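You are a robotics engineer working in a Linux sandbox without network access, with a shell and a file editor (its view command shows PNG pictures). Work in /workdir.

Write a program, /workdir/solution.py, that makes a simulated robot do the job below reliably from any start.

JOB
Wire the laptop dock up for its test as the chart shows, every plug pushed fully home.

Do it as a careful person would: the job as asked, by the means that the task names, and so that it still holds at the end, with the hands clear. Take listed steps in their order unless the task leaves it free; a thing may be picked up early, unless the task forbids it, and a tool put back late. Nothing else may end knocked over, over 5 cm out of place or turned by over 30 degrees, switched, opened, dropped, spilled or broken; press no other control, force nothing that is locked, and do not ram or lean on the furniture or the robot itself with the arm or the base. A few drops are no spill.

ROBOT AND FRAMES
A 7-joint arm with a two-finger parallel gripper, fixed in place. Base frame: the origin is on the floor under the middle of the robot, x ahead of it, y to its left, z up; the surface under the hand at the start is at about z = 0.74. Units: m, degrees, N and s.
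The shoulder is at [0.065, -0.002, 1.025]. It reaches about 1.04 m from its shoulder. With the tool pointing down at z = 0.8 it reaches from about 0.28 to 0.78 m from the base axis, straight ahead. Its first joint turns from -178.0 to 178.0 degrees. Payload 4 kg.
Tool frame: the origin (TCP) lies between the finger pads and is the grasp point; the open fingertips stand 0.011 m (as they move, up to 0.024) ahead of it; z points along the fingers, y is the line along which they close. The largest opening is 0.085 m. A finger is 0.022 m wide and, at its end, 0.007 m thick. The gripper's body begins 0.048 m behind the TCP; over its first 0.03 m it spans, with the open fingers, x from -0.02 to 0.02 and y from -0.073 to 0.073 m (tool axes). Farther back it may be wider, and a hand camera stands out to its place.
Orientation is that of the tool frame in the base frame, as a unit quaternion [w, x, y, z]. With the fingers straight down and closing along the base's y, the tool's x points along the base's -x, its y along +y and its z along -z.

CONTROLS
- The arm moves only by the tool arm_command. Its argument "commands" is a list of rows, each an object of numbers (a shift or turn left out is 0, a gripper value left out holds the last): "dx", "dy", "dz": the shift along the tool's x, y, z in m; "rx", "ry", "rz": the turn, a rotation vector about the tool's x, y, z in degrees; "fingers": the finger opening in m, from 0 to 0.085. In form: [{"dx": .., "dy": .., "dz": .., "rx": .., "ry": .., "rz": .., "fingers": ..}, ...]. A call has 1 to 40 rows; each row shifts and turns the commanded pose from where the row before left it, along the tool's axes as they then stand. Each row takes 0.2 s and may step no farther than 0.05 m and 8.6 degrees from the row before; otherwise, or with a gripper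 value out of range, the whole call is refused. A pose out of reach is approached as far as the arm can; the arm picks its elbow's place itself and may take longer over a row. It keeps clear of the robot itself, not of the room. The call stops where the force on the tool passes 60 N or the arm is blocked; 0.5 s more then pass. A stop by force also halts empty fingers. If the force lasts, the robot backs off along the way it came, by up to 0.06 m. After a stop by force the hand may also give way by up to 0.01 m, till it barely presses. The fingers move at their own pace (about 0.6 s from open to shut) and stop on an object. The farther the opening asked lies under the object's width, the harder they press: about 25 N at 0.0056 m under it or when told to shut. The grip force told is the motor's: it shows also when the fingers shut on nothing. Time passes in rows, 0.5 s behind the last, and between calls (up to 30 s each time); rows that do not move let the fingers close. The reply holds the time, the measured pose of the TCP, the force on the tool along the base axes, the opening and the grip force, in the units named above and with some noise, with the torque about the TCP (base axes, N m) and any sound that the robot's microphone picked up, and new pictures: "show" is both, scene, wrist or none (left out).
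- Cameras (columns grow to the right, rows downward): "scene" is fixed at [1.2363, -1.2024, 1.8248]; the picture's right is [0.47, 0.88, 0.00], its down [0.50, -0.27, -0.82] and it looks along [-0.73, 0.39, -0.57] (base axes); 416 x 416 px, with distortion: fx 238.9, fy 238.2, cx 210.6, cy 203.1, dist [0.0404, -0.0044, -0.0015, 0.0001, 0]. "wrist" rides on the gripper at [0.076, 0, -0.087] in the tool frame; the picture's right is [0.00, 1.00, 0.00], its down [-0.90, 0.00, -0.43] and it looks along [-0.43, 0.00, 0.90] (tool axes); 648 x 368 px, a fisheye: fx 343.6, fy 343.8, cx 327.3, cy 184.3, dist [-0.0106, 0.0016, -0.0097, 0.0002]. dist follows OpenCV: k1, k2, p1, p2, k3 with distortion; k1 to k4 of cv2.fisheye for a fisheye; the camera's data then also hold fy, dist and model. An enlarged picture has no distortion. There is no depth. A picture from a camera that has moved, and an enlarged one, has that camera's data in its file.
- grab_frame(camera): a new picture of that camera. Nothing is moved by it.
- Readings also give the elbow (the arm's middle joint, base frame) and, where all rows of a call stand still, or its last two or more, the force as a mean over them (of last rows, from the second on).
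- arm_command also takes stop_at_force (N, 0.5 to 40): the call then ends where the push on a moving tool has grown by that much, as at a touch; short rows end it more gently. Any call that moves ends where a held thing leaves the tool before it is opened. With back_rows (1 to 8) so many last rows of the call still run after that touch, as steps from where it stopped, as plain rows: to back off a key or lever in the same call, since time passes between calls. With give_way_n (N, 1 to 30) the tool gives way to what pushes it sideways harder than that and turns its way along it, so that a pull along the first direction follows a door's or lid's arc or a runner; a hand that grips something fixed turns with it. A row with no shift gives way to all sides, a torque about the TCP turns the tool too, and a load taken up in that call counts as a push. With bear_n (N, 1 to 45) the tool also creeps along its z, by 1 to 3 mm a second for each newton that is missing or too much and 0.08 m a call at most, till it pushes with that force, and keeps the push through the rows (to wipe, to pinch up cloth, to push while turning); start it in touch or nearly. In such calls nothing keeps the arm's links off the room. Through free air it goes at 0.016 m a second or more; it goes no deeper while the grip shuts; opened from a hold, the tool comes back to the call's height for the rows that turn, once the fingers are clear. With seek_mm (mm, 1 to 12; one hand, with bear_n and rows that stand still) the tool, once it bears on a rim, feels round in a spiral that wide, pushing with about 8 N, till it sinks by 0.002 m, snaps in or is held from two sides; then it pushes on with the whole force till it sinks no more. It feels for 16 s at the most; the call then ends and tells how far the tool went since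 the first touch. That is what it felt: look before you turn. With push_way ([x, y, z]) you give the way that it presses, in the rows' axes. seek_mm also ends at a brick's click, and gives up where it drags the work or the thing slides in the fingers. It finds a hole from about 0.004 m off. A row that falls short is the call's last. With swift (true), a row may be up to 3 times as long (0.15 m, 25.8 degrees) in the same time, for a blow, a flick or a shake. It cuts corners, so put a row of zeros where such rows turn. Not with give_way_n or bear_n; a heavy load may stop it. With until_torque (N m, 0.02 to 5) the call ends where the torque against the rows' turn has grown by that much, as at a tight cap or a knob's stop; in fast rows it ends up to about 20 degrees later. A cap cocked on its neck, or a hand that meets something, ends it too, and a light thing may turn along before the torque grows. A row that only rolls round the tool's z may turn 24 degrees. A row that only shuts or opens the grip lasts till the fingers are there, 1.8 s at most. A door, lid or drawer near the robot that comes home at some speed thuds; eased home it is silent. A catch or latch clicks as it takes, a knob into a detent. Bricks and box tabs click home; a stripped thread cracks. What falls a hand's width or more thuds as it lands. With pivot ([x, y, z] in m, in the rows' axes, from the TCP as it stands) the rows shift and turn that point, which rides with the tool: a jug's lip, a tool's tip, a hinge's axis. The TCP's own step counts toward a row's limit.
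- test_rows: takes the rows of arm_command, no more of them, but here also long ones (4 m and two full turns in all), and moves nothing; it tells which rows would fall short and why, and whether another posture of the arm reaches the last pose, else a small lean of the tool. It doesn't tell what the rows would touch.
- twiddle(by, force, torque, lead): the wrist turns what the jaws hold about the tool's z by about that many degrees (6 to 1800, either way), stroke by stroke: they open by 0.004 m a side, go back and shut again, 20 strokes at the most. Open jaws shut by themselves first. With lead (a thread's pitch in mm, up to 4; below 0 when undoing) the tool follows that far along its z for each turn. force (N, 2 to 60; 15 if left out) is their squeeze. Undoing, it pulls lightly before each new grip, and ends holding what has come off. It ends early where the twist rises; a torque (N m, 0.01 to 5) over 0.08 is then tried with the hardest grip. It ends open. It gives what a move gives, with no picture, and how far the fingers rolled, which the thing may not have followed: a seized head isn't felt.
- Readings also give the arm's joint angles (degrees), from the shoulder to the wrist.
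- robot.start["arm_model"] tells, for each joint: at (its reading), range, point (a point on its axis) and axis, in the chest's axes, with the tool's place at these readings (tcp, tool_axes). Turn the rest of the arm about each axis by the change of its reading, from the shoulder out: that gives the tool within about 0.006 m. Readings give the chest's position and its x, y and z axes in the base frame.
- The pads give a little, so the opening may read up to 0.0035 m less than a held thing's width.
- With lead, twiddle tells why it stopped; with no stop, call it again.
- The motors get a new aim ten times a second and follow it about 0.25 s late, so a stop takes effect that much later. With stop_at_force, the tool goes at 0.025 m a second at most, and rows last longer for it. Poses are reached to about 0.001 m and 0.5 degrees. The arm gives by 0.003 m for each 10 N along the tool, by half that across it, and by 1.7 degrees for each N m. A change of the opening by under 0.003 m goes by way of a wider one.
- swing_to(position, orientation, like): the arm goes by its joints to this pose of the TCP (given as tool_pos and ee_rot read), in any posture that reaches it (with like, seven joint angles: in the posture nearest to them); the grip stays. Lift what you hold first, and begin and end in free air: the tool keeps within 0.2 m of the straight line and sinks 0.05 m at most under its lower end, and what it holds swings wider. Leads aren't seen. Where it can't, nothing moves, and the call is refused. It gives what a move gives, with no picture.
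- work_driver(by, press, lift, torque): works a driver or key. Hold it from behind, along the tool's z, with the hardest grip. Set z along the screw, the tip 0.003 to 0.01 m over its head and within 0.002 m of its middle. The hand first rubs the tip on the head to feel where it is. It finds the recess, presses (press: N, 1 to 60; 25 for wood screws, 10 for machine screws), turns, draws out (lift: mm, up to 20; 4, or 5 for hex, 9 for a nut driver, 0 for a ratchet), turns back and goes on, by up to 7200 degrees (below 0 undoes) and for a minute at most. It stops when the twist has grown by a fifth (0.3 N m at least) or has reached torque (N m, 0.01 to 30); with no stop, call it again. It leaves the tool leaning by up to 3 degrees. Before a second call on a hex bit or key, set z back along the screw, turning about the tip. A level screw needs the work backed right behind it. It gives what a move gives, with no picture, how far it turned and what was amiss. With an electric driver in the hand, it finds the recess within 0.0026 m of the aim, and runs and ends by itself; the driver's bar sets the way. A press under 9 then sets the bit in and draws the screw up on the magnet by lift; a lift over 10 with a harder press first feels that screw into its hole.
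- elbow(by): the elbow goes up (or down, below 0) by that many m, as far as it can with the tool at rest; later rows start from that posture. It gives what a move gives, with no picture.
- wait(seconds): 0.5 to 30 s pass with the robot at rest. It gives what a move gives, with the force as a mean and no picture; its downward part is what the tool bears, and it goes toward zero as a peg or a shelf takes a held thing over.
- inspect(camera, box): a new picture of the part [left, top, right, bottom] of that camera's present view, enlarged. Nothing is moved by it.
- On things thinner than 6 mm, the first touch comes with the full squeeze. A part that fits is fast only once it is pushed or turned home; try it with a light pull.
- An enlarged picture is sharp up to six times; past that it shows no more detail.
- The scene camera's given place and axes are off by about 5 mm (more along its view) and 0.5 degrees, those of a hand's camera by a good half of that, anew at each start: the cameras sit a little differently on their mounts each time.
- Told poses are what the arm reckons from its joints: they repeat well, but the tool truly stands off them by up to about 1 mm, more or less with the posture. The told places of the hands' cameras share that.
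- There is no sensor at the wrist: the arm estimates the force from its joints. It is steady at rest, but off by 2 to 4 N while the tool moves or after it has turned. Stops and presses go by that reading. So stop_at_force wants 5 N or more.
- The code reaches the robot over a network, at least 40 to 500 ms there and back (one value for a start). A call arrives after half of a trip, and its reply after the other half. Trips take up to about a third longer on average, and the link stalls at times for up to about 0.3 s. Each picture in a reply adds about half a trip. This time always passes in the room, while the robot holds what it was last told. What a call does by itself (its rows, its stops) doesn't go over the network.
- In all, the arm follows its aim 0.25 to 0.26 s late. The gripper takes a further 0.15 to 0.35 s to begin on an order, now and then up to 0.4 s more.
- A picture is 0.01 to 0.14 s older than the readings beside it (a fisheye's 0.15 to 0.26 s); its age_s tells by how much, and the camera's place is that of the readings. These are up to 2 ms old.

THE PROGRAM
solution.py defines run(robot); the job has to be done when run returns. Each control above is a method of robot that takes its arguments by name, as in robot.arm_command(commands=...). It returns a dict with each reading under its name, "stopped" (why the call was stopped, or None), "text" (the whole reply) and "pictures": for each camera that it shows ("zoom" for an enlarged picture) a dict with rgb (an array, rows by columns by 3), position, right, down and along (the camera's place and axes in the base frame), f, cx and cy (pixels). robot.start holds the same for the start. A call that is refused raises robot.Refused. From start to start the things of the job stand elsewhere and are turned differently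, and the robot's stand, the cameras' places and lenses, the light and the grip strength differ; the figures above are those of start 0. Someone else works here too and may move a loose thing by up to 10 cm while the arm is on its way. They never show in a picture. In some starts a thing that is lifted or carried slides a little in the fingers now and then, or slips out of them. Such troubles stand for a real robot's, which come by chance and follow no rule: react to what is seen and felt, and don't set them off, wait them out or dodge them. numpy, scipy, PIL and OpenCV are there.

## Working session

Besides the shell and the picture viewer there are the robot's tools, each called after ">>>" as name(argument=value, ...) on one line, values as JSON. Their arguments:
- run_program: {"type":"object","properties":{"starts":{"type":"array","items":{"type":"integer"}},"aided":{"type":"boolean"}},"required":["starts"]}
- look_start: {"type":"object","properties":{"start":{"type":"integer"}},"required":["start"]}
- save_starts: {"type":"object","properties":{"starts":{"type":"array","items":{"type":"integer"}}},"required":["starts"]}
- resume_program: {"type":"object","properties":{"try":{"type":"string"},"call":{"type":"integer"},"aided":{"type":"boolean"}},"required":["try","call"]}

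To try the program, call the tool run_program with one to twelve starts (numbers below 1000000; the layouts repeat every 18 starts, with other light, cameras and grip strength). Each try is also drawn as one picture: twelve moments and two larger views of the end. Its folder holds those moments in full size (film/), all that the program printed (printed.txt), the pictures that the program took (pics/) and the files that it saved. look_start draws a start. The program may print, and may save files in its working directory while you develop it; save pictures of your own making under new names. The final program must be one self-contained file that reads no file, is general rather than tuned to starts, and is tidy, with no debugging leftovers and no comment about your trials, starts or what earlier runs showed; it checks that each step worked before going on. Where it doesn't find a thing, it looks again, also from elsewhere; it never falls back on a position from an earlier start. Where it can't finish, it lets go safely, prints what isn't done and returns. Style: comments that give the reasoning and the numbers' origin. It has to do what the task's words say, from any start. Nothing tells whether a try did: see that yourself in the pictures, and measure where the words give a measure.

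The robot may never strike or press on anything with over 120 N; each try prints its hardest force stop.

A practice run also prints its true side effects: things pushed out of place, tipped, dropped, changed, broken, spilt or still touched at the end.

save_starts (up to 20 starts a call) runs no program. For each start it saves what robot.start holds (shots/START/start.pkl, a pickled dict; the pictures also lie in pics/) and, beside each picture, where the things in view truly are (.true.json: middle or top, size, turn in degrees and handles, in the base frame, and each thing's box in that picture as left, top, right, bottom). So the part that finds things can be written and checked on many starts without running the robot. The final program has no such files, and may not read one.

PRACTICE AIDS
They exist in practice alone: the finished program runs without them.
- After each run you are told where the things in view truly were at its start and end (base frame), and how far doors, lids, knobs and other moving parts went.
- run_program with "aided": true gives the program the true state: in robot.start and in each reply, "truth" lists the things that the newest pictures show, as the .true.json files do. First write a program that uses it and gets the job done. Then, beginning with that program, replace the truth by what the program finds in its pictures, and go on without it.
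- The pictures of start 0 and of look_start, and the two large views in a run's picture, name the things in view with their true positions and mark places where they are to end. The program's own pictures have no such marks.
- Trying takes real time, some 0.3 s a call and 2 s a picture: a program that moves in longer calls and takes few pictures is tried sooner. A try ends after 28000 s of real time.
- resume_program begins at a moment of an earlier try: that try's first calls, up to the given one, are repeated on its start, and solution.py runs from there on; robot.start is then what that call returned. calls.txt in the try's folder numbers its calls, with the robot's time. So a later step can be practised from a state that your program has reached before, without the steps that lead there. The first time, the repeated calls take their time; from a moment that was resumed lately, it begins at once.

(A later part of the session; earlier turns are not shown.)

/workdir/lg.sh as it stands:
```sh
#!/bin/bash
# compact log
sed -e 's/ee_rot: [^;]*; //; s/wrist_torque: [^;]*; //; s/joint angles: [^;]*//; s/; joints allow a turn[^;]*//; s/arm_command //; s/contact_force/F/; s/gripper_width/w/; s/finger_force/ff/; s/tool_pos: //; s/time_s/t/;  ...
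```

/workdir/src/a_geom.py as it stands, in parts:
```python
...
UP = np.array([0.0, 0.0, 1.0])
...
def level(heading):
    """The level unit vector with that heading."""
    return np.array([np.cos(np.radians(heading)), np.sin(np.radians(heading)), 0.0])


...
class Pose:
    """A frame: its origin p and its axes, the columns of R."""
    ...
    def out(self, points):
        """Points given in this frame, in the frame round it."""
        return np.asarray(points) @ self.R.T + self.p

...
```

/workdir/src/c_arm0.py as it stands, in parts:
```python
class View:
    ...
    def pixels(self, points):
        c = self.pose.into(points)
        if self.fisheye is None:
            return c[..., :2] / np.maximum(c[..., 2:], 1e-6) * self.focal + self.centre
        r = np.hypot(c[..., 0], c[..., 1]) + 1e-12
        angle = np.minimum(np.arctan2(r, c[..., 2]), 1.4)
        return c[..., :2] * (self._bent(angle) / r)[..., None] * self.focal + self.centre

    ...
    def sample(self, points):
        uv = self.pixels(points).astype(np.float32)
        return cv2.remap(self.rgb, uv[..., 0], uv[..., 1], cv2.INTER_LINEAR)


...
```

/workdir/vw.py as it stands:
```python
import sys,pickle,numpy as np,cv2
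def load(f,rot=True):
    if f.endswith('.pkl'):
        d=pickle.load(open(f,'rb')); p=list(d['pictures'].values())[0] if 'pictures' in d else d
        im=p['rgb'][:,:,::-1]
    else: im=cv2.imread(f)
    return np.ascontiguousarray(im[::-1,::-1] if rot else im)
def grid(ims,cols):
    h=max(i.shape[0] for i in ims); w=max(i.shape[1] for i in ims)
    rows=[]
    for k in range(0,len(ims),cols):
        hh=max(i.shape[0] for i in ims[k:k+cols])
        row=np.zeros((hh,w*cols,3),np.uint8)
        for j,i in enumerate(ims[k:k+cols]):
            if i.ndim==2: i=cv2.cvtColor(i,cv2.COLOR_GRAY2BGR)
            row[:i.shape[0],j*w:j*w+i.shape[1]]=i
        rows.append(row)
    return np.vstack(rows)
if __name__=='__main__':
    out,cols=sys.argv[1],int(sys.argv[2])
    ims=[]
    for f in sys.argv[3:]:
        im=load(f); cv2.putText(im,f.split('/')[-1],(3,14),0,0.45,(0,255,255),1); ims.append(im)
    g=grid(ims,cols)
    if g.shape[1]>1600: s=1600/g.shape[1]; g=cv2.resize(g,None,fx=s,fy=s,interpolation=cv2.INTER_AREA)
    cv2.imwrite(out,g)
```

```bash
cd /workdir; R=$(ls -d runs/* | tail -1); ./lg.sh $R 420| grep -v "rows=[56] {}" ; ls $R/*.pkl
```

```text
1 swing_to rows=0 {} :: t: 6.5; [0.0998, 0.4499, 1.0]; F: [0.6, -0.8, 0.2]; w: 0.0851; ff: 0.0; 
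2 rows=4 {} :: t: 8.3; [0.0792, 0.4739, 0.867]; F: [3.2, 0.0, -1.3]; w: 0.0311; ff: 0.1; 
3 rows=2 {} :: t: 9.3; [0.0782, 0.4748, 0.7977]; F: [1.6, -0.3, -2.2]; w: 0.0311; ff: 0.0; 
4 inspect rows=0 {'camera': 'wrist', 'box': [247, 110, 401, 264]} :: 4.06 times
5 rows=4 {} :: t: 10.8; [0.0794, 0.4742, 0.7719]; F: [2.6, 1.8, 2.8]; mean force: [3.07, 1.67, 1.42]; w: 0.0311; ff: 0.0; 
6 rows=14 {'stop_at_force': 6} :: t: 14.1; [0.0795, 0.4745, 0.7656]; F: [-0.8, 0.4, -2.2]; w: 0.0311; ff: 0.3; ; stopped in row 14: the force on the tool changed by as much as was asked; the commanded pose now lies on the row's line, as far along as the tool got
# [6] touch [ 0.0003 -0.0001 -0.0018] stopped in row 14: the force on the tool changed by as much as was asked; the commanded pose now lies on the row's line, as far along as the tool got
7 wait rows=0 {'seconds': 0.5} :: t: 15.2; [0.0795, 0.4745, 0.7657]; F: [-0.7, -0.4, -3.1]; mean force: [-0.84, -0.2, -2.89]; w: 0.0311; ff: 0.5; 
8 rows=3 {} :: t: 16.3; [0.0797, 0.4743, 0.7667]; F: [-1.4, -0.5, -3.5]; mean force: [-1.38, -0.25, -3.29]; w: 0.0311; ff: 0.1; 
# [8] err [ 0.0005 -0.0003 -0.0007] (np.float64(0.0009180694240114199), np.float64(0.20804971075866754))
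9 rows=3 {} :: t: 17.6; [0.0787, 0.4747, 0.7681]; F: [-2.4, -2.8, -2.5]; mean force: [-1.74, -2.86, -2.18]; w: 0.0311; ff: 0.0; 
# [9] err [-0.0005  0.0001  0.0007] (np.float64(0.0008561439213102919), np.float64(0.1072522029214026))
10 rows=3 {} :: t: 18.8; [0.0796, 0.4742, 0.7669]; F: [-0.3, -2.4, -2.1]; mean force: [-0.56, -2.23, -1.9]; w: 0.0311; ff: 0.1; 
# [10] err [ 0.0004 -0.0004 -0.0005] (np.float64(0.0007587278222593452), np.float64(0.20804971075866754))
11 rows=3 {} :: t: 20.6; [0.0796, 0.4742, 0.7669]; F: [-1.2, -1.5, -2.1]; mean force: [-1.08, -1.55, -2.74]; w: 0.0152; ff: 24.7; 
12 inspect rows=0 {'camera': 'wrist', 'box': [264, 177, 392, 305]} :: 4.79 times
14 inspect rows=0 {'camera': 'wrist', 'box': [264, 180, 392, 308]} :: 4.78 times
# [15] err [ 0.0007 -0.0003 -0.0009] (np.float64(0.0011597853361730631), np.float64(0.12709799025738927))
16 inspect rows=0 {'camera': 'wrist', 'box': [259, 203, 397, 341]} :: 4.24 times
# [17] err [-0.0003 -0.0006  0.0005] (np.float64(0.0008411092557939624), np.float64(0.1470679668456368))
18 rows=2 {} :: t: 26.9; [0.0727, 0.5536, 0.8009]; F: [-1.9, -1.8, -0.9]; w: 0.0152; ff: 25.0; 
# [18] err [0.0003 0.0004 0.0005] (np.float64(0.0007005515342657817), np.float64(0.12709799025738927))
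19 rows=2 {} :: t: 27.9; [0.0722, 0.5526, 0.8002]; F: [-0.2, -1.8, -3.8]; w: 0.0152; ff: 24.7; 
# [19] err [-0.0002 -0.0006 -0.0002] (np.float64(0.0006645974521320925), np.float64(0.41450183778441646))
20 inspect rows=0 {'camera': 'wrist', 'box': [269, 206, 387, 324]} :: 5.06 times
# [21] push [-0.0002 -0.0153 -0.0009] [-1.1, -1.5, -3.8]
# [22] push [-0.0004 -0.014  -0.0005] [-1.6, -1.8, -2.8]
# [23] push [-0.0004 -0.012  -0.0003] [-3.2, -1.5, -1.2]
# [24] push [-0.0008 -0.0098  0.0004] [-3.3, -3.6, 0.8]
# [25] push [-0.0007 -0.0093  0.0004] [-3.5, -4.5, 1.2]
# [26] push [-0.0009 -0.0067  0.0007] [-2.0, -5.7, 1.4]
# [27] push [-0.0009 -0.0063  0.0007] [-1.7, -7.2, 3.0]
# [28] push [-0.0009 -0.005   0.0005] [-2.2, -10.6, 2.4]
# [29] push [-0.0008 -0.0043  0.0007] [-2.1, -11.2, 3.1]
# [30] push [-0.0008 -0.0019  0.0009] [-2.1, -8.8, 3.6]
# [31] push [-0.001   0.      0.0011] [-1.4, -11.0, 5.1]
# [32] push [-0.001   0.0001  0.0011] [-0.7, -13.5, 5.0]
33 inspect rows=0 {'camera': 'wrist', 'box': [269, 206, 387, 324]} :: 5.06 times
34 rows=7 {} :: t: 51.3; [0.0714, 0.5703, 0.8014]; F: [-1.5, -8.6, 3.8]; mean force: [-1.72, -8.56, 3.67]; w: 0.0152; ff: 25.2; 
35 rows=3 {} :: t: 53.3; [0.0714, 0.5703, 0.8015]; F: [-0.4, -0.8, -3.4]; mean force: [-0.6, -0.94, -2.97]; w: 0.0292; ff: 0.0; 
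37 inspect rows=0 {'camera': 'wrist', 'box': [271, 148, 383, 260]} :: 5.64 times
38 rows=4 {} :: t: 57.0; [0.0724, 0.6013, 0.8933]; F: [-1.4, -1.7, -3.3]; w: 0.0289; ff: 0.2; 
39 inspect rows=0 {'camera': 'wrist', 'box': [273, 131, 381, 239]} :: 5.90 times
40 grab_frame rows=0 {'camera': 'wrist'} :: taken
# [40] [{'name': 'yellow network plug', 'centre': [0.071, 0.58, 0.781], 'size': [0.015, 0.013, 0.048], 'yaw': 0.0, 'tilt': 92, 'foot_top_z': [0.774, 0.789]}, {'name': 'yellow network plug', 'centre': [0.174, 0.516, 0.746], 'size': [0.015, 0.013, 0.048], 'yaw': -42.0, 'tilt': 90, 'foot_top_z': [0.74, 0.753]}]
41 rows=7 {} :: t: 59.4; [0.1681, 0.5094, 0.8678]; F: [-2.7, -2.1, -3.6]; w: 0.0311; ff: 0.0; 
42 rows=2 {} :: t: 60.3; [0.1668, 0.5092, 0.797]; F: [-4.2, -0.9, -1.5]; w: 0.0307; ff: 0.0; 
43 inspect rows=0 {'camera': 'wrist', 'box': [247, 111, 403, 267]} :: 4.00 times
44 rows=4 {} :: t: 61.8; [0.168, 0.5091, 0.7717]; F: [-1.9, 0.2, -2.3]; mean force: [-2.39, 0.75, -2.37]; w: 0.0307; ff: 0.0; 
45 rows=14 {'stop_at_force': 6} :: t: 65.2; [0.1683, 0.5089, 0.7656]; F: [1.2, 0.7, 4.9]; w: 0.0311; ff: 0.2; 
# [45] touch [ 0.0006 -0.0001 -0.0018] None
46 wait rows=0 {'seconds': 0.5} :: t: 66.2; [0.1683, 0.5089, 0.7656]; F: [1.3, 0.4, 4.9]; mean force: [1.16, 0.52, 4.81]; w: 0.0311; ff: 0.2; 
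47 rows=3 {} :: t: 67.4; [0.1678, 0.5088, 0.7656]; F: [0.0, -0.6, 4.2]; mean force: [0.46, -0.79, 4.0]; w: 0.0307; ff: 0.1; 
# [47] err [ 0.0001 -0.0002 -0.0018] (np.float64(0.0018046926985817993), np.float64(0.18768958976803315))
48 rows=3 {} :: t: 68.7; [0.1675, 0.5088, 0.7668]; F: [-1.0, -0.4, 0.6]; mean force: [-1.07, -0.63, 0.97]; w: 0.0311; ff: 0.1; 
# [48] err [-0.0002 -0.0002 -0.0006] (np.float64(0.0006536146330947321), np.float64(0.2734789623980784))
49 rows=3 {} :: t: 69.8; [0.1677, 0.5089, 0.7668]; F: [-0.6, -1.4, 1.8]; mean force: [-0.51, -1.01, 0.83]; w: 0.0307; ff: 0.0; 
# [49] err [ 0.     -0.0001 -0.0006] (np.float64(0.0005989628214748084), np.float64(0.3688972446393494))
50 rows=3 {} :: t: 71.5; [0.1677, 0.5089, 0.7667]; F: [0.2, -1.1, 1.5]; mean force: [-0.12, -1.08, 1.56]; w: 0.0152; ff: 24.6; 
51 inspect rows=0 {'camera': 'wrist', 'box': [263, 177, 391, 305]} :: 4.79 times
53 inspect rows=0 {'camera': 'wrist', 'box': [263, 180, 391, 308]} :: 4.78 times
54 rows=9 {} :: t: 75.6; [0.1471, 0.5321, 0.8006]; F: [1.4, -1.4, -0.5]; mean force: [1.33, -0.97, 0.07]; w: 0.0148; ff: 24.9; 
# [54] err [ 0.     -0.0004 -0.0001] (np.float64(0.0004213616217169365), np.float64(0.41288405782680815))
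55 inspect rows=0 {'camera': 'wrist', 'box': [258, 202, 396, 340]} :: 4.25 times
# [56] err [-0.0002 -0.0004 -0.001 ] (np.float64(0.0010932298834701927), np.float64(0.16026136143768596))
57 rows=2 {} :: t: 78.5; [0.1475, 0.5541, 0.8005]; F: [-0.3, -0.9, 1.1]; w: 0.0152; ff: 25.1; 
# [57] err [ 0.0004  0.0006 -0.0002] (np.float64(0.0007589702592620132), np.float64(0.20283008138674813))
58 rows=2 {} :: t: 79.5; [0.1469, 0.5531, 0.8006]; F: [0.3, -0.3, -0.9]; w: 0.0152; ff: 24.8; 
# [58] err [-0.0002 -0.0004 -0.0001] (np.float64(0.0004529366159983615), np.float64(0.3399326646452924))
59 inspect rows=0 {'camera': 'wrist', 'box': [268, 205, 386, 323]} :: 5.07 times
# [60] push [-0.0004 -0.0152  0.0001] [1.3, -1.5, -1.2]
# [61] push [-0.0006 -0.0138  0.0005] [-1.0, -1.4, -1.1]
# [62] push [-0.0006 -0.0116  0.0008] [1.2, -1.3, 0.7]
# [63] push [-0.0007 -0.0106  0.0009] [-0.1, -3.5, 3.0]
# [64] push [-0.0007 -0.0094  0.001 ] [0.3, -4.2, 3.9]
# [65] push [-0.0006 -0.0073  0.0009] [-0.4, -5.7, 4.3]
# [66] push [-0.0008 -0.0065  0.001 ] [0.6, -7.5, 5.6]
# [67] push [-0.0007 -0.0054  0.001 ] [0.6, -9.8, 4.9]
# [68] push [-0.0006 -0.0046  0.0011] [0.4, -13.5, 7.8]
# [69] push [-0.0007 -0.0015  0.0012] [-0.5, -10.0, 7.7]
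# [70] push [-0.0007 -0.0006  0.0016] [-1.5, -11.0, 8.1]
# [71] push [-0.0007 -0.0003  0.0017] [-1.2, -15.7, 9.9]
72 inspect rows=0 {'camera': 'wrist', 'box': [268, 205, 386, 323]} :: 5.07 times
73 rows=7 {} :: t: 102.9; [0.1464, 0.5701, 0.8023]; F: [-1.0, -9.2, 5.7]; mean force: [-1.04, -9.24, 5.72]; w: 0.0152; ff: 24.4; 
74 rows=3 {} :: t: 104.9; [0.1464, 0.57, 0.8024]; F: [-0.2, -0.7, 0.7]; mean force: [-0.48, -1.36, -0.07]; w: 0.0292; ff: 0.1; 
76 inspect rows=0 {'camera': 'wrist', 'box': [270, 149, 382, 261]} :: 5.63 times
77 rows=4 {} :: t: 108.2; [0.1473, 0.6025, 0.8942]; F: [-0.2, -3.3, -0.1]; w: 0.0292; ff: 0.1; 
78 inspect rows=0 {'camera': 'wrist', 'box': [273, 129, 381, 237]} :: 5.90 times
79 grab_frame rows=0 {'camera': 'wrist'} :: taken
# [79] [{'name': 'yellow network plug', 'centre': [0.071, 0.58, 0.782], 'size': [0.015, 0.013, 0.048], 'yaw': 0.0, 'tilt': 92, 'foot_top_z': [0.774, 0.789]}, {'name': 'yellow network plug', 'centre': [0.146, 0.58, 0.781], 'size': [0.015, 0.013, 0.048], 'yaw': 0.0, 'tilt': 92, 'foot_top_z': [0.774, 0.789]}]
# [79] real seconds 135.5224 cpu 1.365
runs/006_start0/c000.pkl
runs/006_start0/c004.pkl
runs/006_start0/c012.pkl
runs/006_start0/c014.pkl
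runs/006_start0/c016.pkl
runs/006_start0/c020.pkl
runs/006_start0/c033.pkl
runs/006_start0/c037.pkl
runs/006_start0/c039.pkl
runs/006_start0/c040.pkl
runs/006_start0/c043.pkl
runs/006_start0/c051.pkl
runs/006_start0/c053.pkl
runs/006_start0/c055.pkl
runs/006_start0/c059.pkl
runs/006_start0/c072.pkl
runs/006_start0/c076.pkl
runs/006_start0/c078.pkl
runs/006_start0/c079.pkl
```

```bash
cd /workdir; R=runs/006_start0; python3 vw.py v/a.png 4 $R/c0{04,12,14,16,20,33,37,39,43,59,76,78}.pkl; python3 vw.py v/b.png 2 $R/c0{40,79}.pkl; grep -i -n "sound\|click\|hear" $R/log.txt | cut -c1-600; sed -n 30,32p $R/log.txt
```

```text
49:31 arm_command rows=6 {} :: time_s: 47.5; tool_pos: [0.0714, 0.5702, 0.8015]; ee_rot: [-0.102, 0.701, -0.699, -0.1]; contact_force: [-1.4, -11.0, 5.1]; mean force: [-1.41, -10.97, 5.09]; wrist_torque: [0.06, -0.1, -0.02]; gripper_width: 0.0152; finger_force: 24.5; joint angles: [54.3, 61.0, -63.3, 96.7, 76.0, 53.2, 125.2]; joints allow a turn about the tool's z of: [360.0, -50.0]; heard: snap
107:69 arm_command rows=6 {} :: time_s: 97.3; tool_pos: [0.1464, 0.569, 0.8019]; ee_rot: [-0.096, 0.702, -0.699, -0.097]; contact_force: [-0.5, -10.0, 7.7]; mean force: [-0.48, -10.58, 8.0]; wrist_torque: [0.31, -0.13, -0.19]; gripper_width: 0.0152; finger_force: 24.9; joint angles: [48.7, 57.3, -55.9, 94.5, 65.9, 46.4, 140.3]; joints allow a turn about the tool's z of: [360.0, -40.0]; heard: snap
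# [21] push [-0.0002 -0.0153 -0.0009] [-1.1, -1.5, -3.8]
22 arm_command rows=6 {} :: time_s: 31.5; tool_pos: [0.072, 0.5562, 0.7999]; ee_rot: [-0.104, 0.7, -0.699, -0.102]; contact_force: [-1.6, -1.8, -2.8]; mean force: [-1.5, -1.59, -2.89]; wrist_torque: [0.3, -0.14, -0.03]; gripper_width: 0.0152; finger_force: 25.2; joint angles: [53.3, 60.2, -63.3, 99.9, 77.4, 52.0, 122.6]; joints allow a turn about the tool's z of: [360.0, -50.0]
# [22] push [-0.0004 -0.014  -0.0005] [-1.6, -1.8, -2.8]
```

View /workdir/v/a.png

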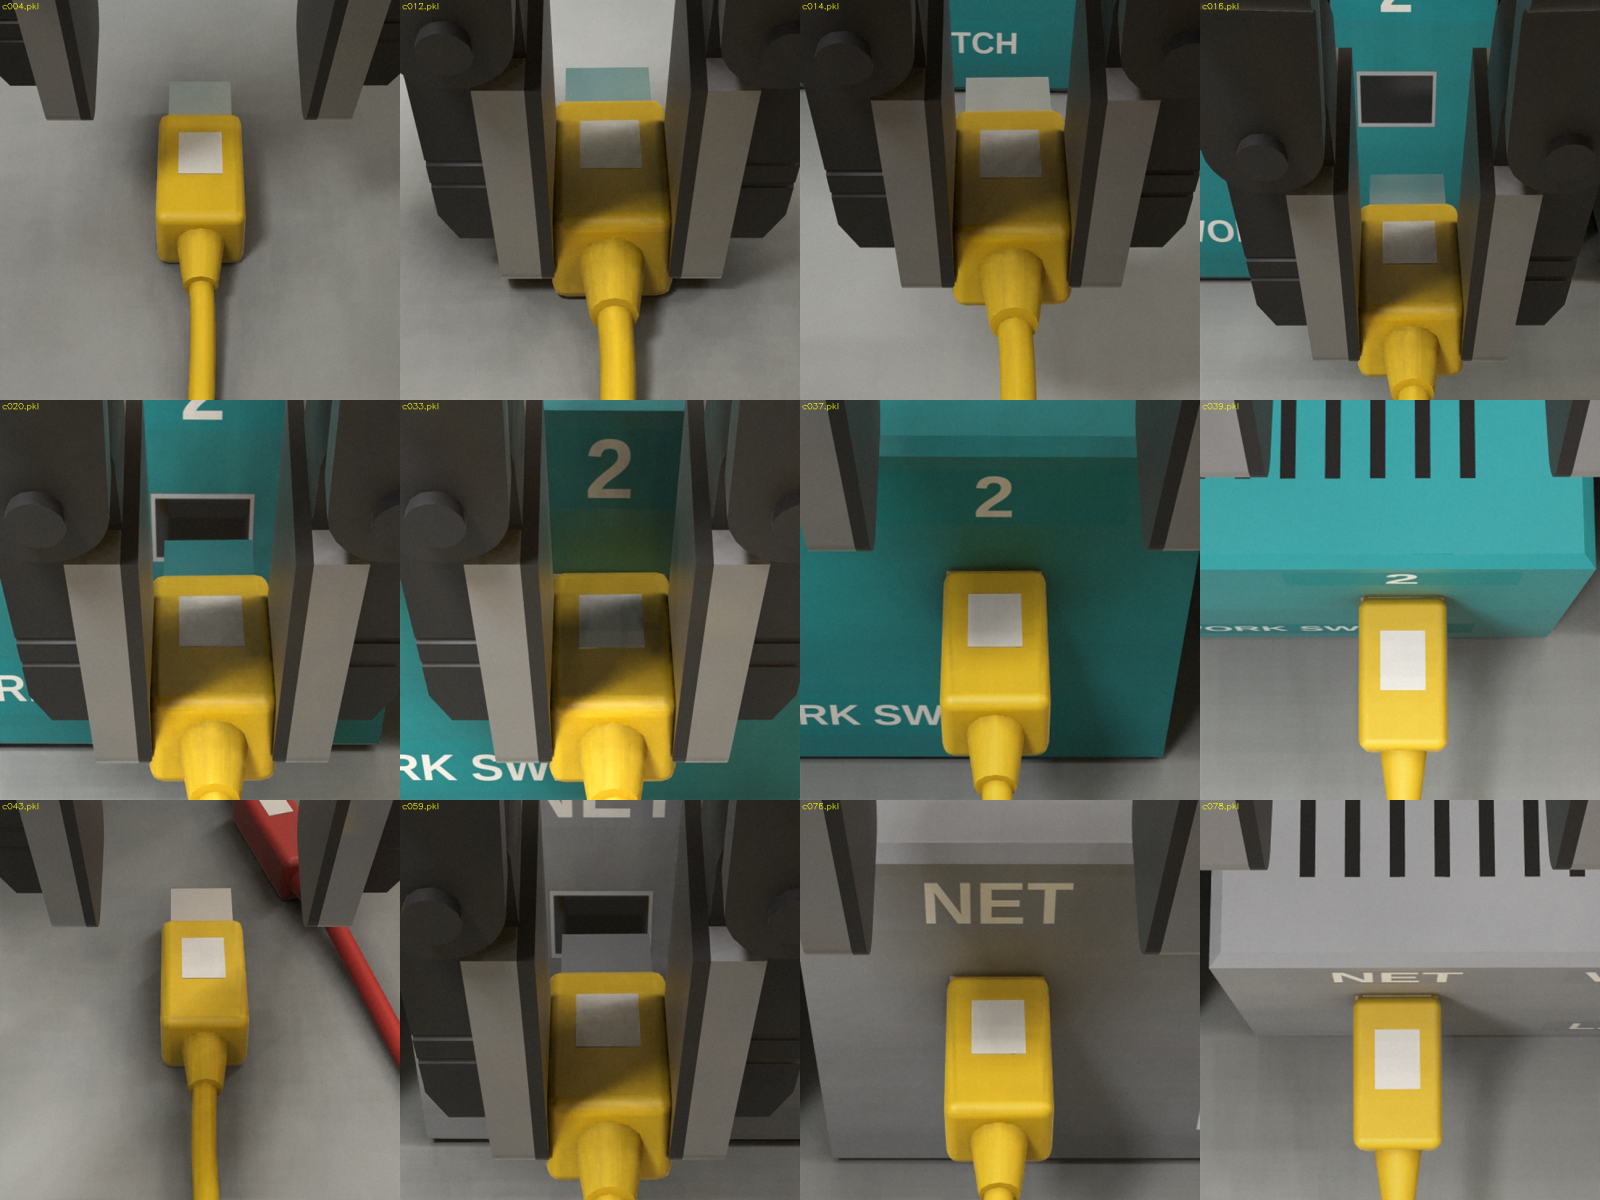

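View /workdir/v/b.png

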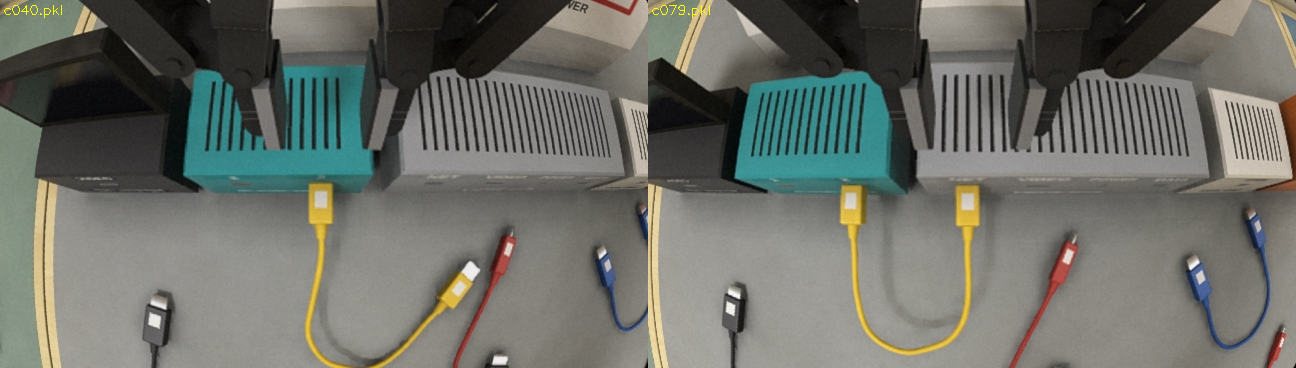

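```bash
cd /workdir; cat > t1.py <<'E'
exec(open('src/a_geom.py').read()); exec(open('src/c_arm0.py').read())
import pickle,glob,re,vw
XS=np.array([-0.299,-0.196,-0.144,-0.069,-0.023,0.023,0.069,0.163,0.260,0.315])
def frame(p,h): return Pose(p,np.column_stack([level(h-90),level(h),UP]))
ims=[]
for s in range(3,9):
    R=f'runs/005_start{s}'; m=re.search(r'row (\S+) \[(.*)\]',open(R+'/log.txt').read()); h=float(m[1]); mid=np.array(m[2].split(),float)
    v=View(pickle.load(open(sorted(glob.glob(R+'/c*.pkl'))[-1],'rb'))['pictures']['wrist'])
    g=np.log(v.rgb.max(2).astype(np.float32)+10)
    dark=np.minimum(cv2.GaussianBlur(np.log(cv2.medianBlur(v.rgb.max(2),21).astype(np.float32)+10)-g,(0,0),1.5),0.4)
    best=[]
    dx,dy=np.meshgrid(np.arange(-0.04,0.04,0.001),np.arange(-0.04,0.04,0.001))
    for dh in np.arange(-8,8,0.25):
        F=frame(mid,h+dh)
        P=F.out(np.stack([dx[...,None]+XS[1:],dy[...,None]+0*XS[1:],0*(dx[...,None]+XS[1:])],-1))
        uv=v.pixels(P); sc=ndimage.map_coordinates(dark,[uv[...,1],uv[...,0]],order=1)
        m=sc.mean(-1); k=np.unravel_index(m.argmax(),m.shape); best.append((m[k],h+dh,F.out([dx[k],dy[k],0]),sc[k],dx[k],dy[k]))
    b=max(best,key=lambda b:b[0]); print(s,np.round(b[0],3),b[1],b[2].round(4),b[3].round(2),round(b[4],3),round(b[5],3))
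    F=frame(b[2],b[1]); u,w=np.meshgrid(np.arange(-0.38,0.38,0.0005),0.065-np.arange(0,0.115,0.0005))
    im=v.sample(F.out(np.stack([u,0*u,w],-1)))[:,:,::-1].copy()
    for x in XS: cv2.circle(im,(int(round((x+0.38)*2000)),130),2,(0,255,0),-1)
    ims.append(im)
cv2.imwrite('v/a.png',vw.grid(ims,1))
ims=[]
for f,x in (('runs/006_start0/c016.pkl',0.071),('runs/003_start0/dz2.pkl',0.193),('runs/003_start0/dz2.pkl',0.239),('runs/003_start0/dz3.pkl',0.379),('runs/003_start0/dz0.pkl',-0.083),('runs/003_start0/dz4.pkl',0.476)):
    v=View(pickle.load(open(f,'rb'))['pictures']['zoom'])
    u,w=np.meshgrid(np.arange(-0.0125,0.0125,0.00005),-np.arange(-0.0075,0.0075,0.00005))
    ims.append(v.sample(np.stack([u+x,0*u+0.591,w+0.7805],-1))[:,:,::-1])
cv2.imwrite('v/b.png',vw.grid(ims,3))
E
python3 t1.py
```

```text
3 0.387 44.9432 [0.5002 0.3384 0.78  ] [0.4  0.4  0.4  0.4  0.39 0.4  0.4  0.4  0.29] 0.001 0.006
4 0.4 44.3254 [0.5    0.4034 0.78  ] [0.4 0.4 0.4 0.4 0.4 0.4 0.4 0.4 0.4] -0.005 0.015
5 0.395 89.4063 [0.2192 0.5902 0.78  ] [0.39 0.4  0.4  0.4  0.4  0.4  0.4  0.4  0.37] -0.006 0.005
6 0.398 44.9761 [0.5319 0.4381 0.78  ] [0.4  0.4  0.4  0.4  0.4  0.4  0.4  0.4  0.38] -0.005 0.007
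7 0.396 45.4236 [0.5319 0.3719 0.78  ] [0.4  0.4  0.4  0.4  0.4  0.4  0.4  0.4  0.37] -0.005 0.018
8 0.394 44.8028 [0.6069 0.3692 0.78  ] [0.4  0.4  0.4  0.4  0.4  0.4  0.4  0.4  0.35] -0.002 0.017
```

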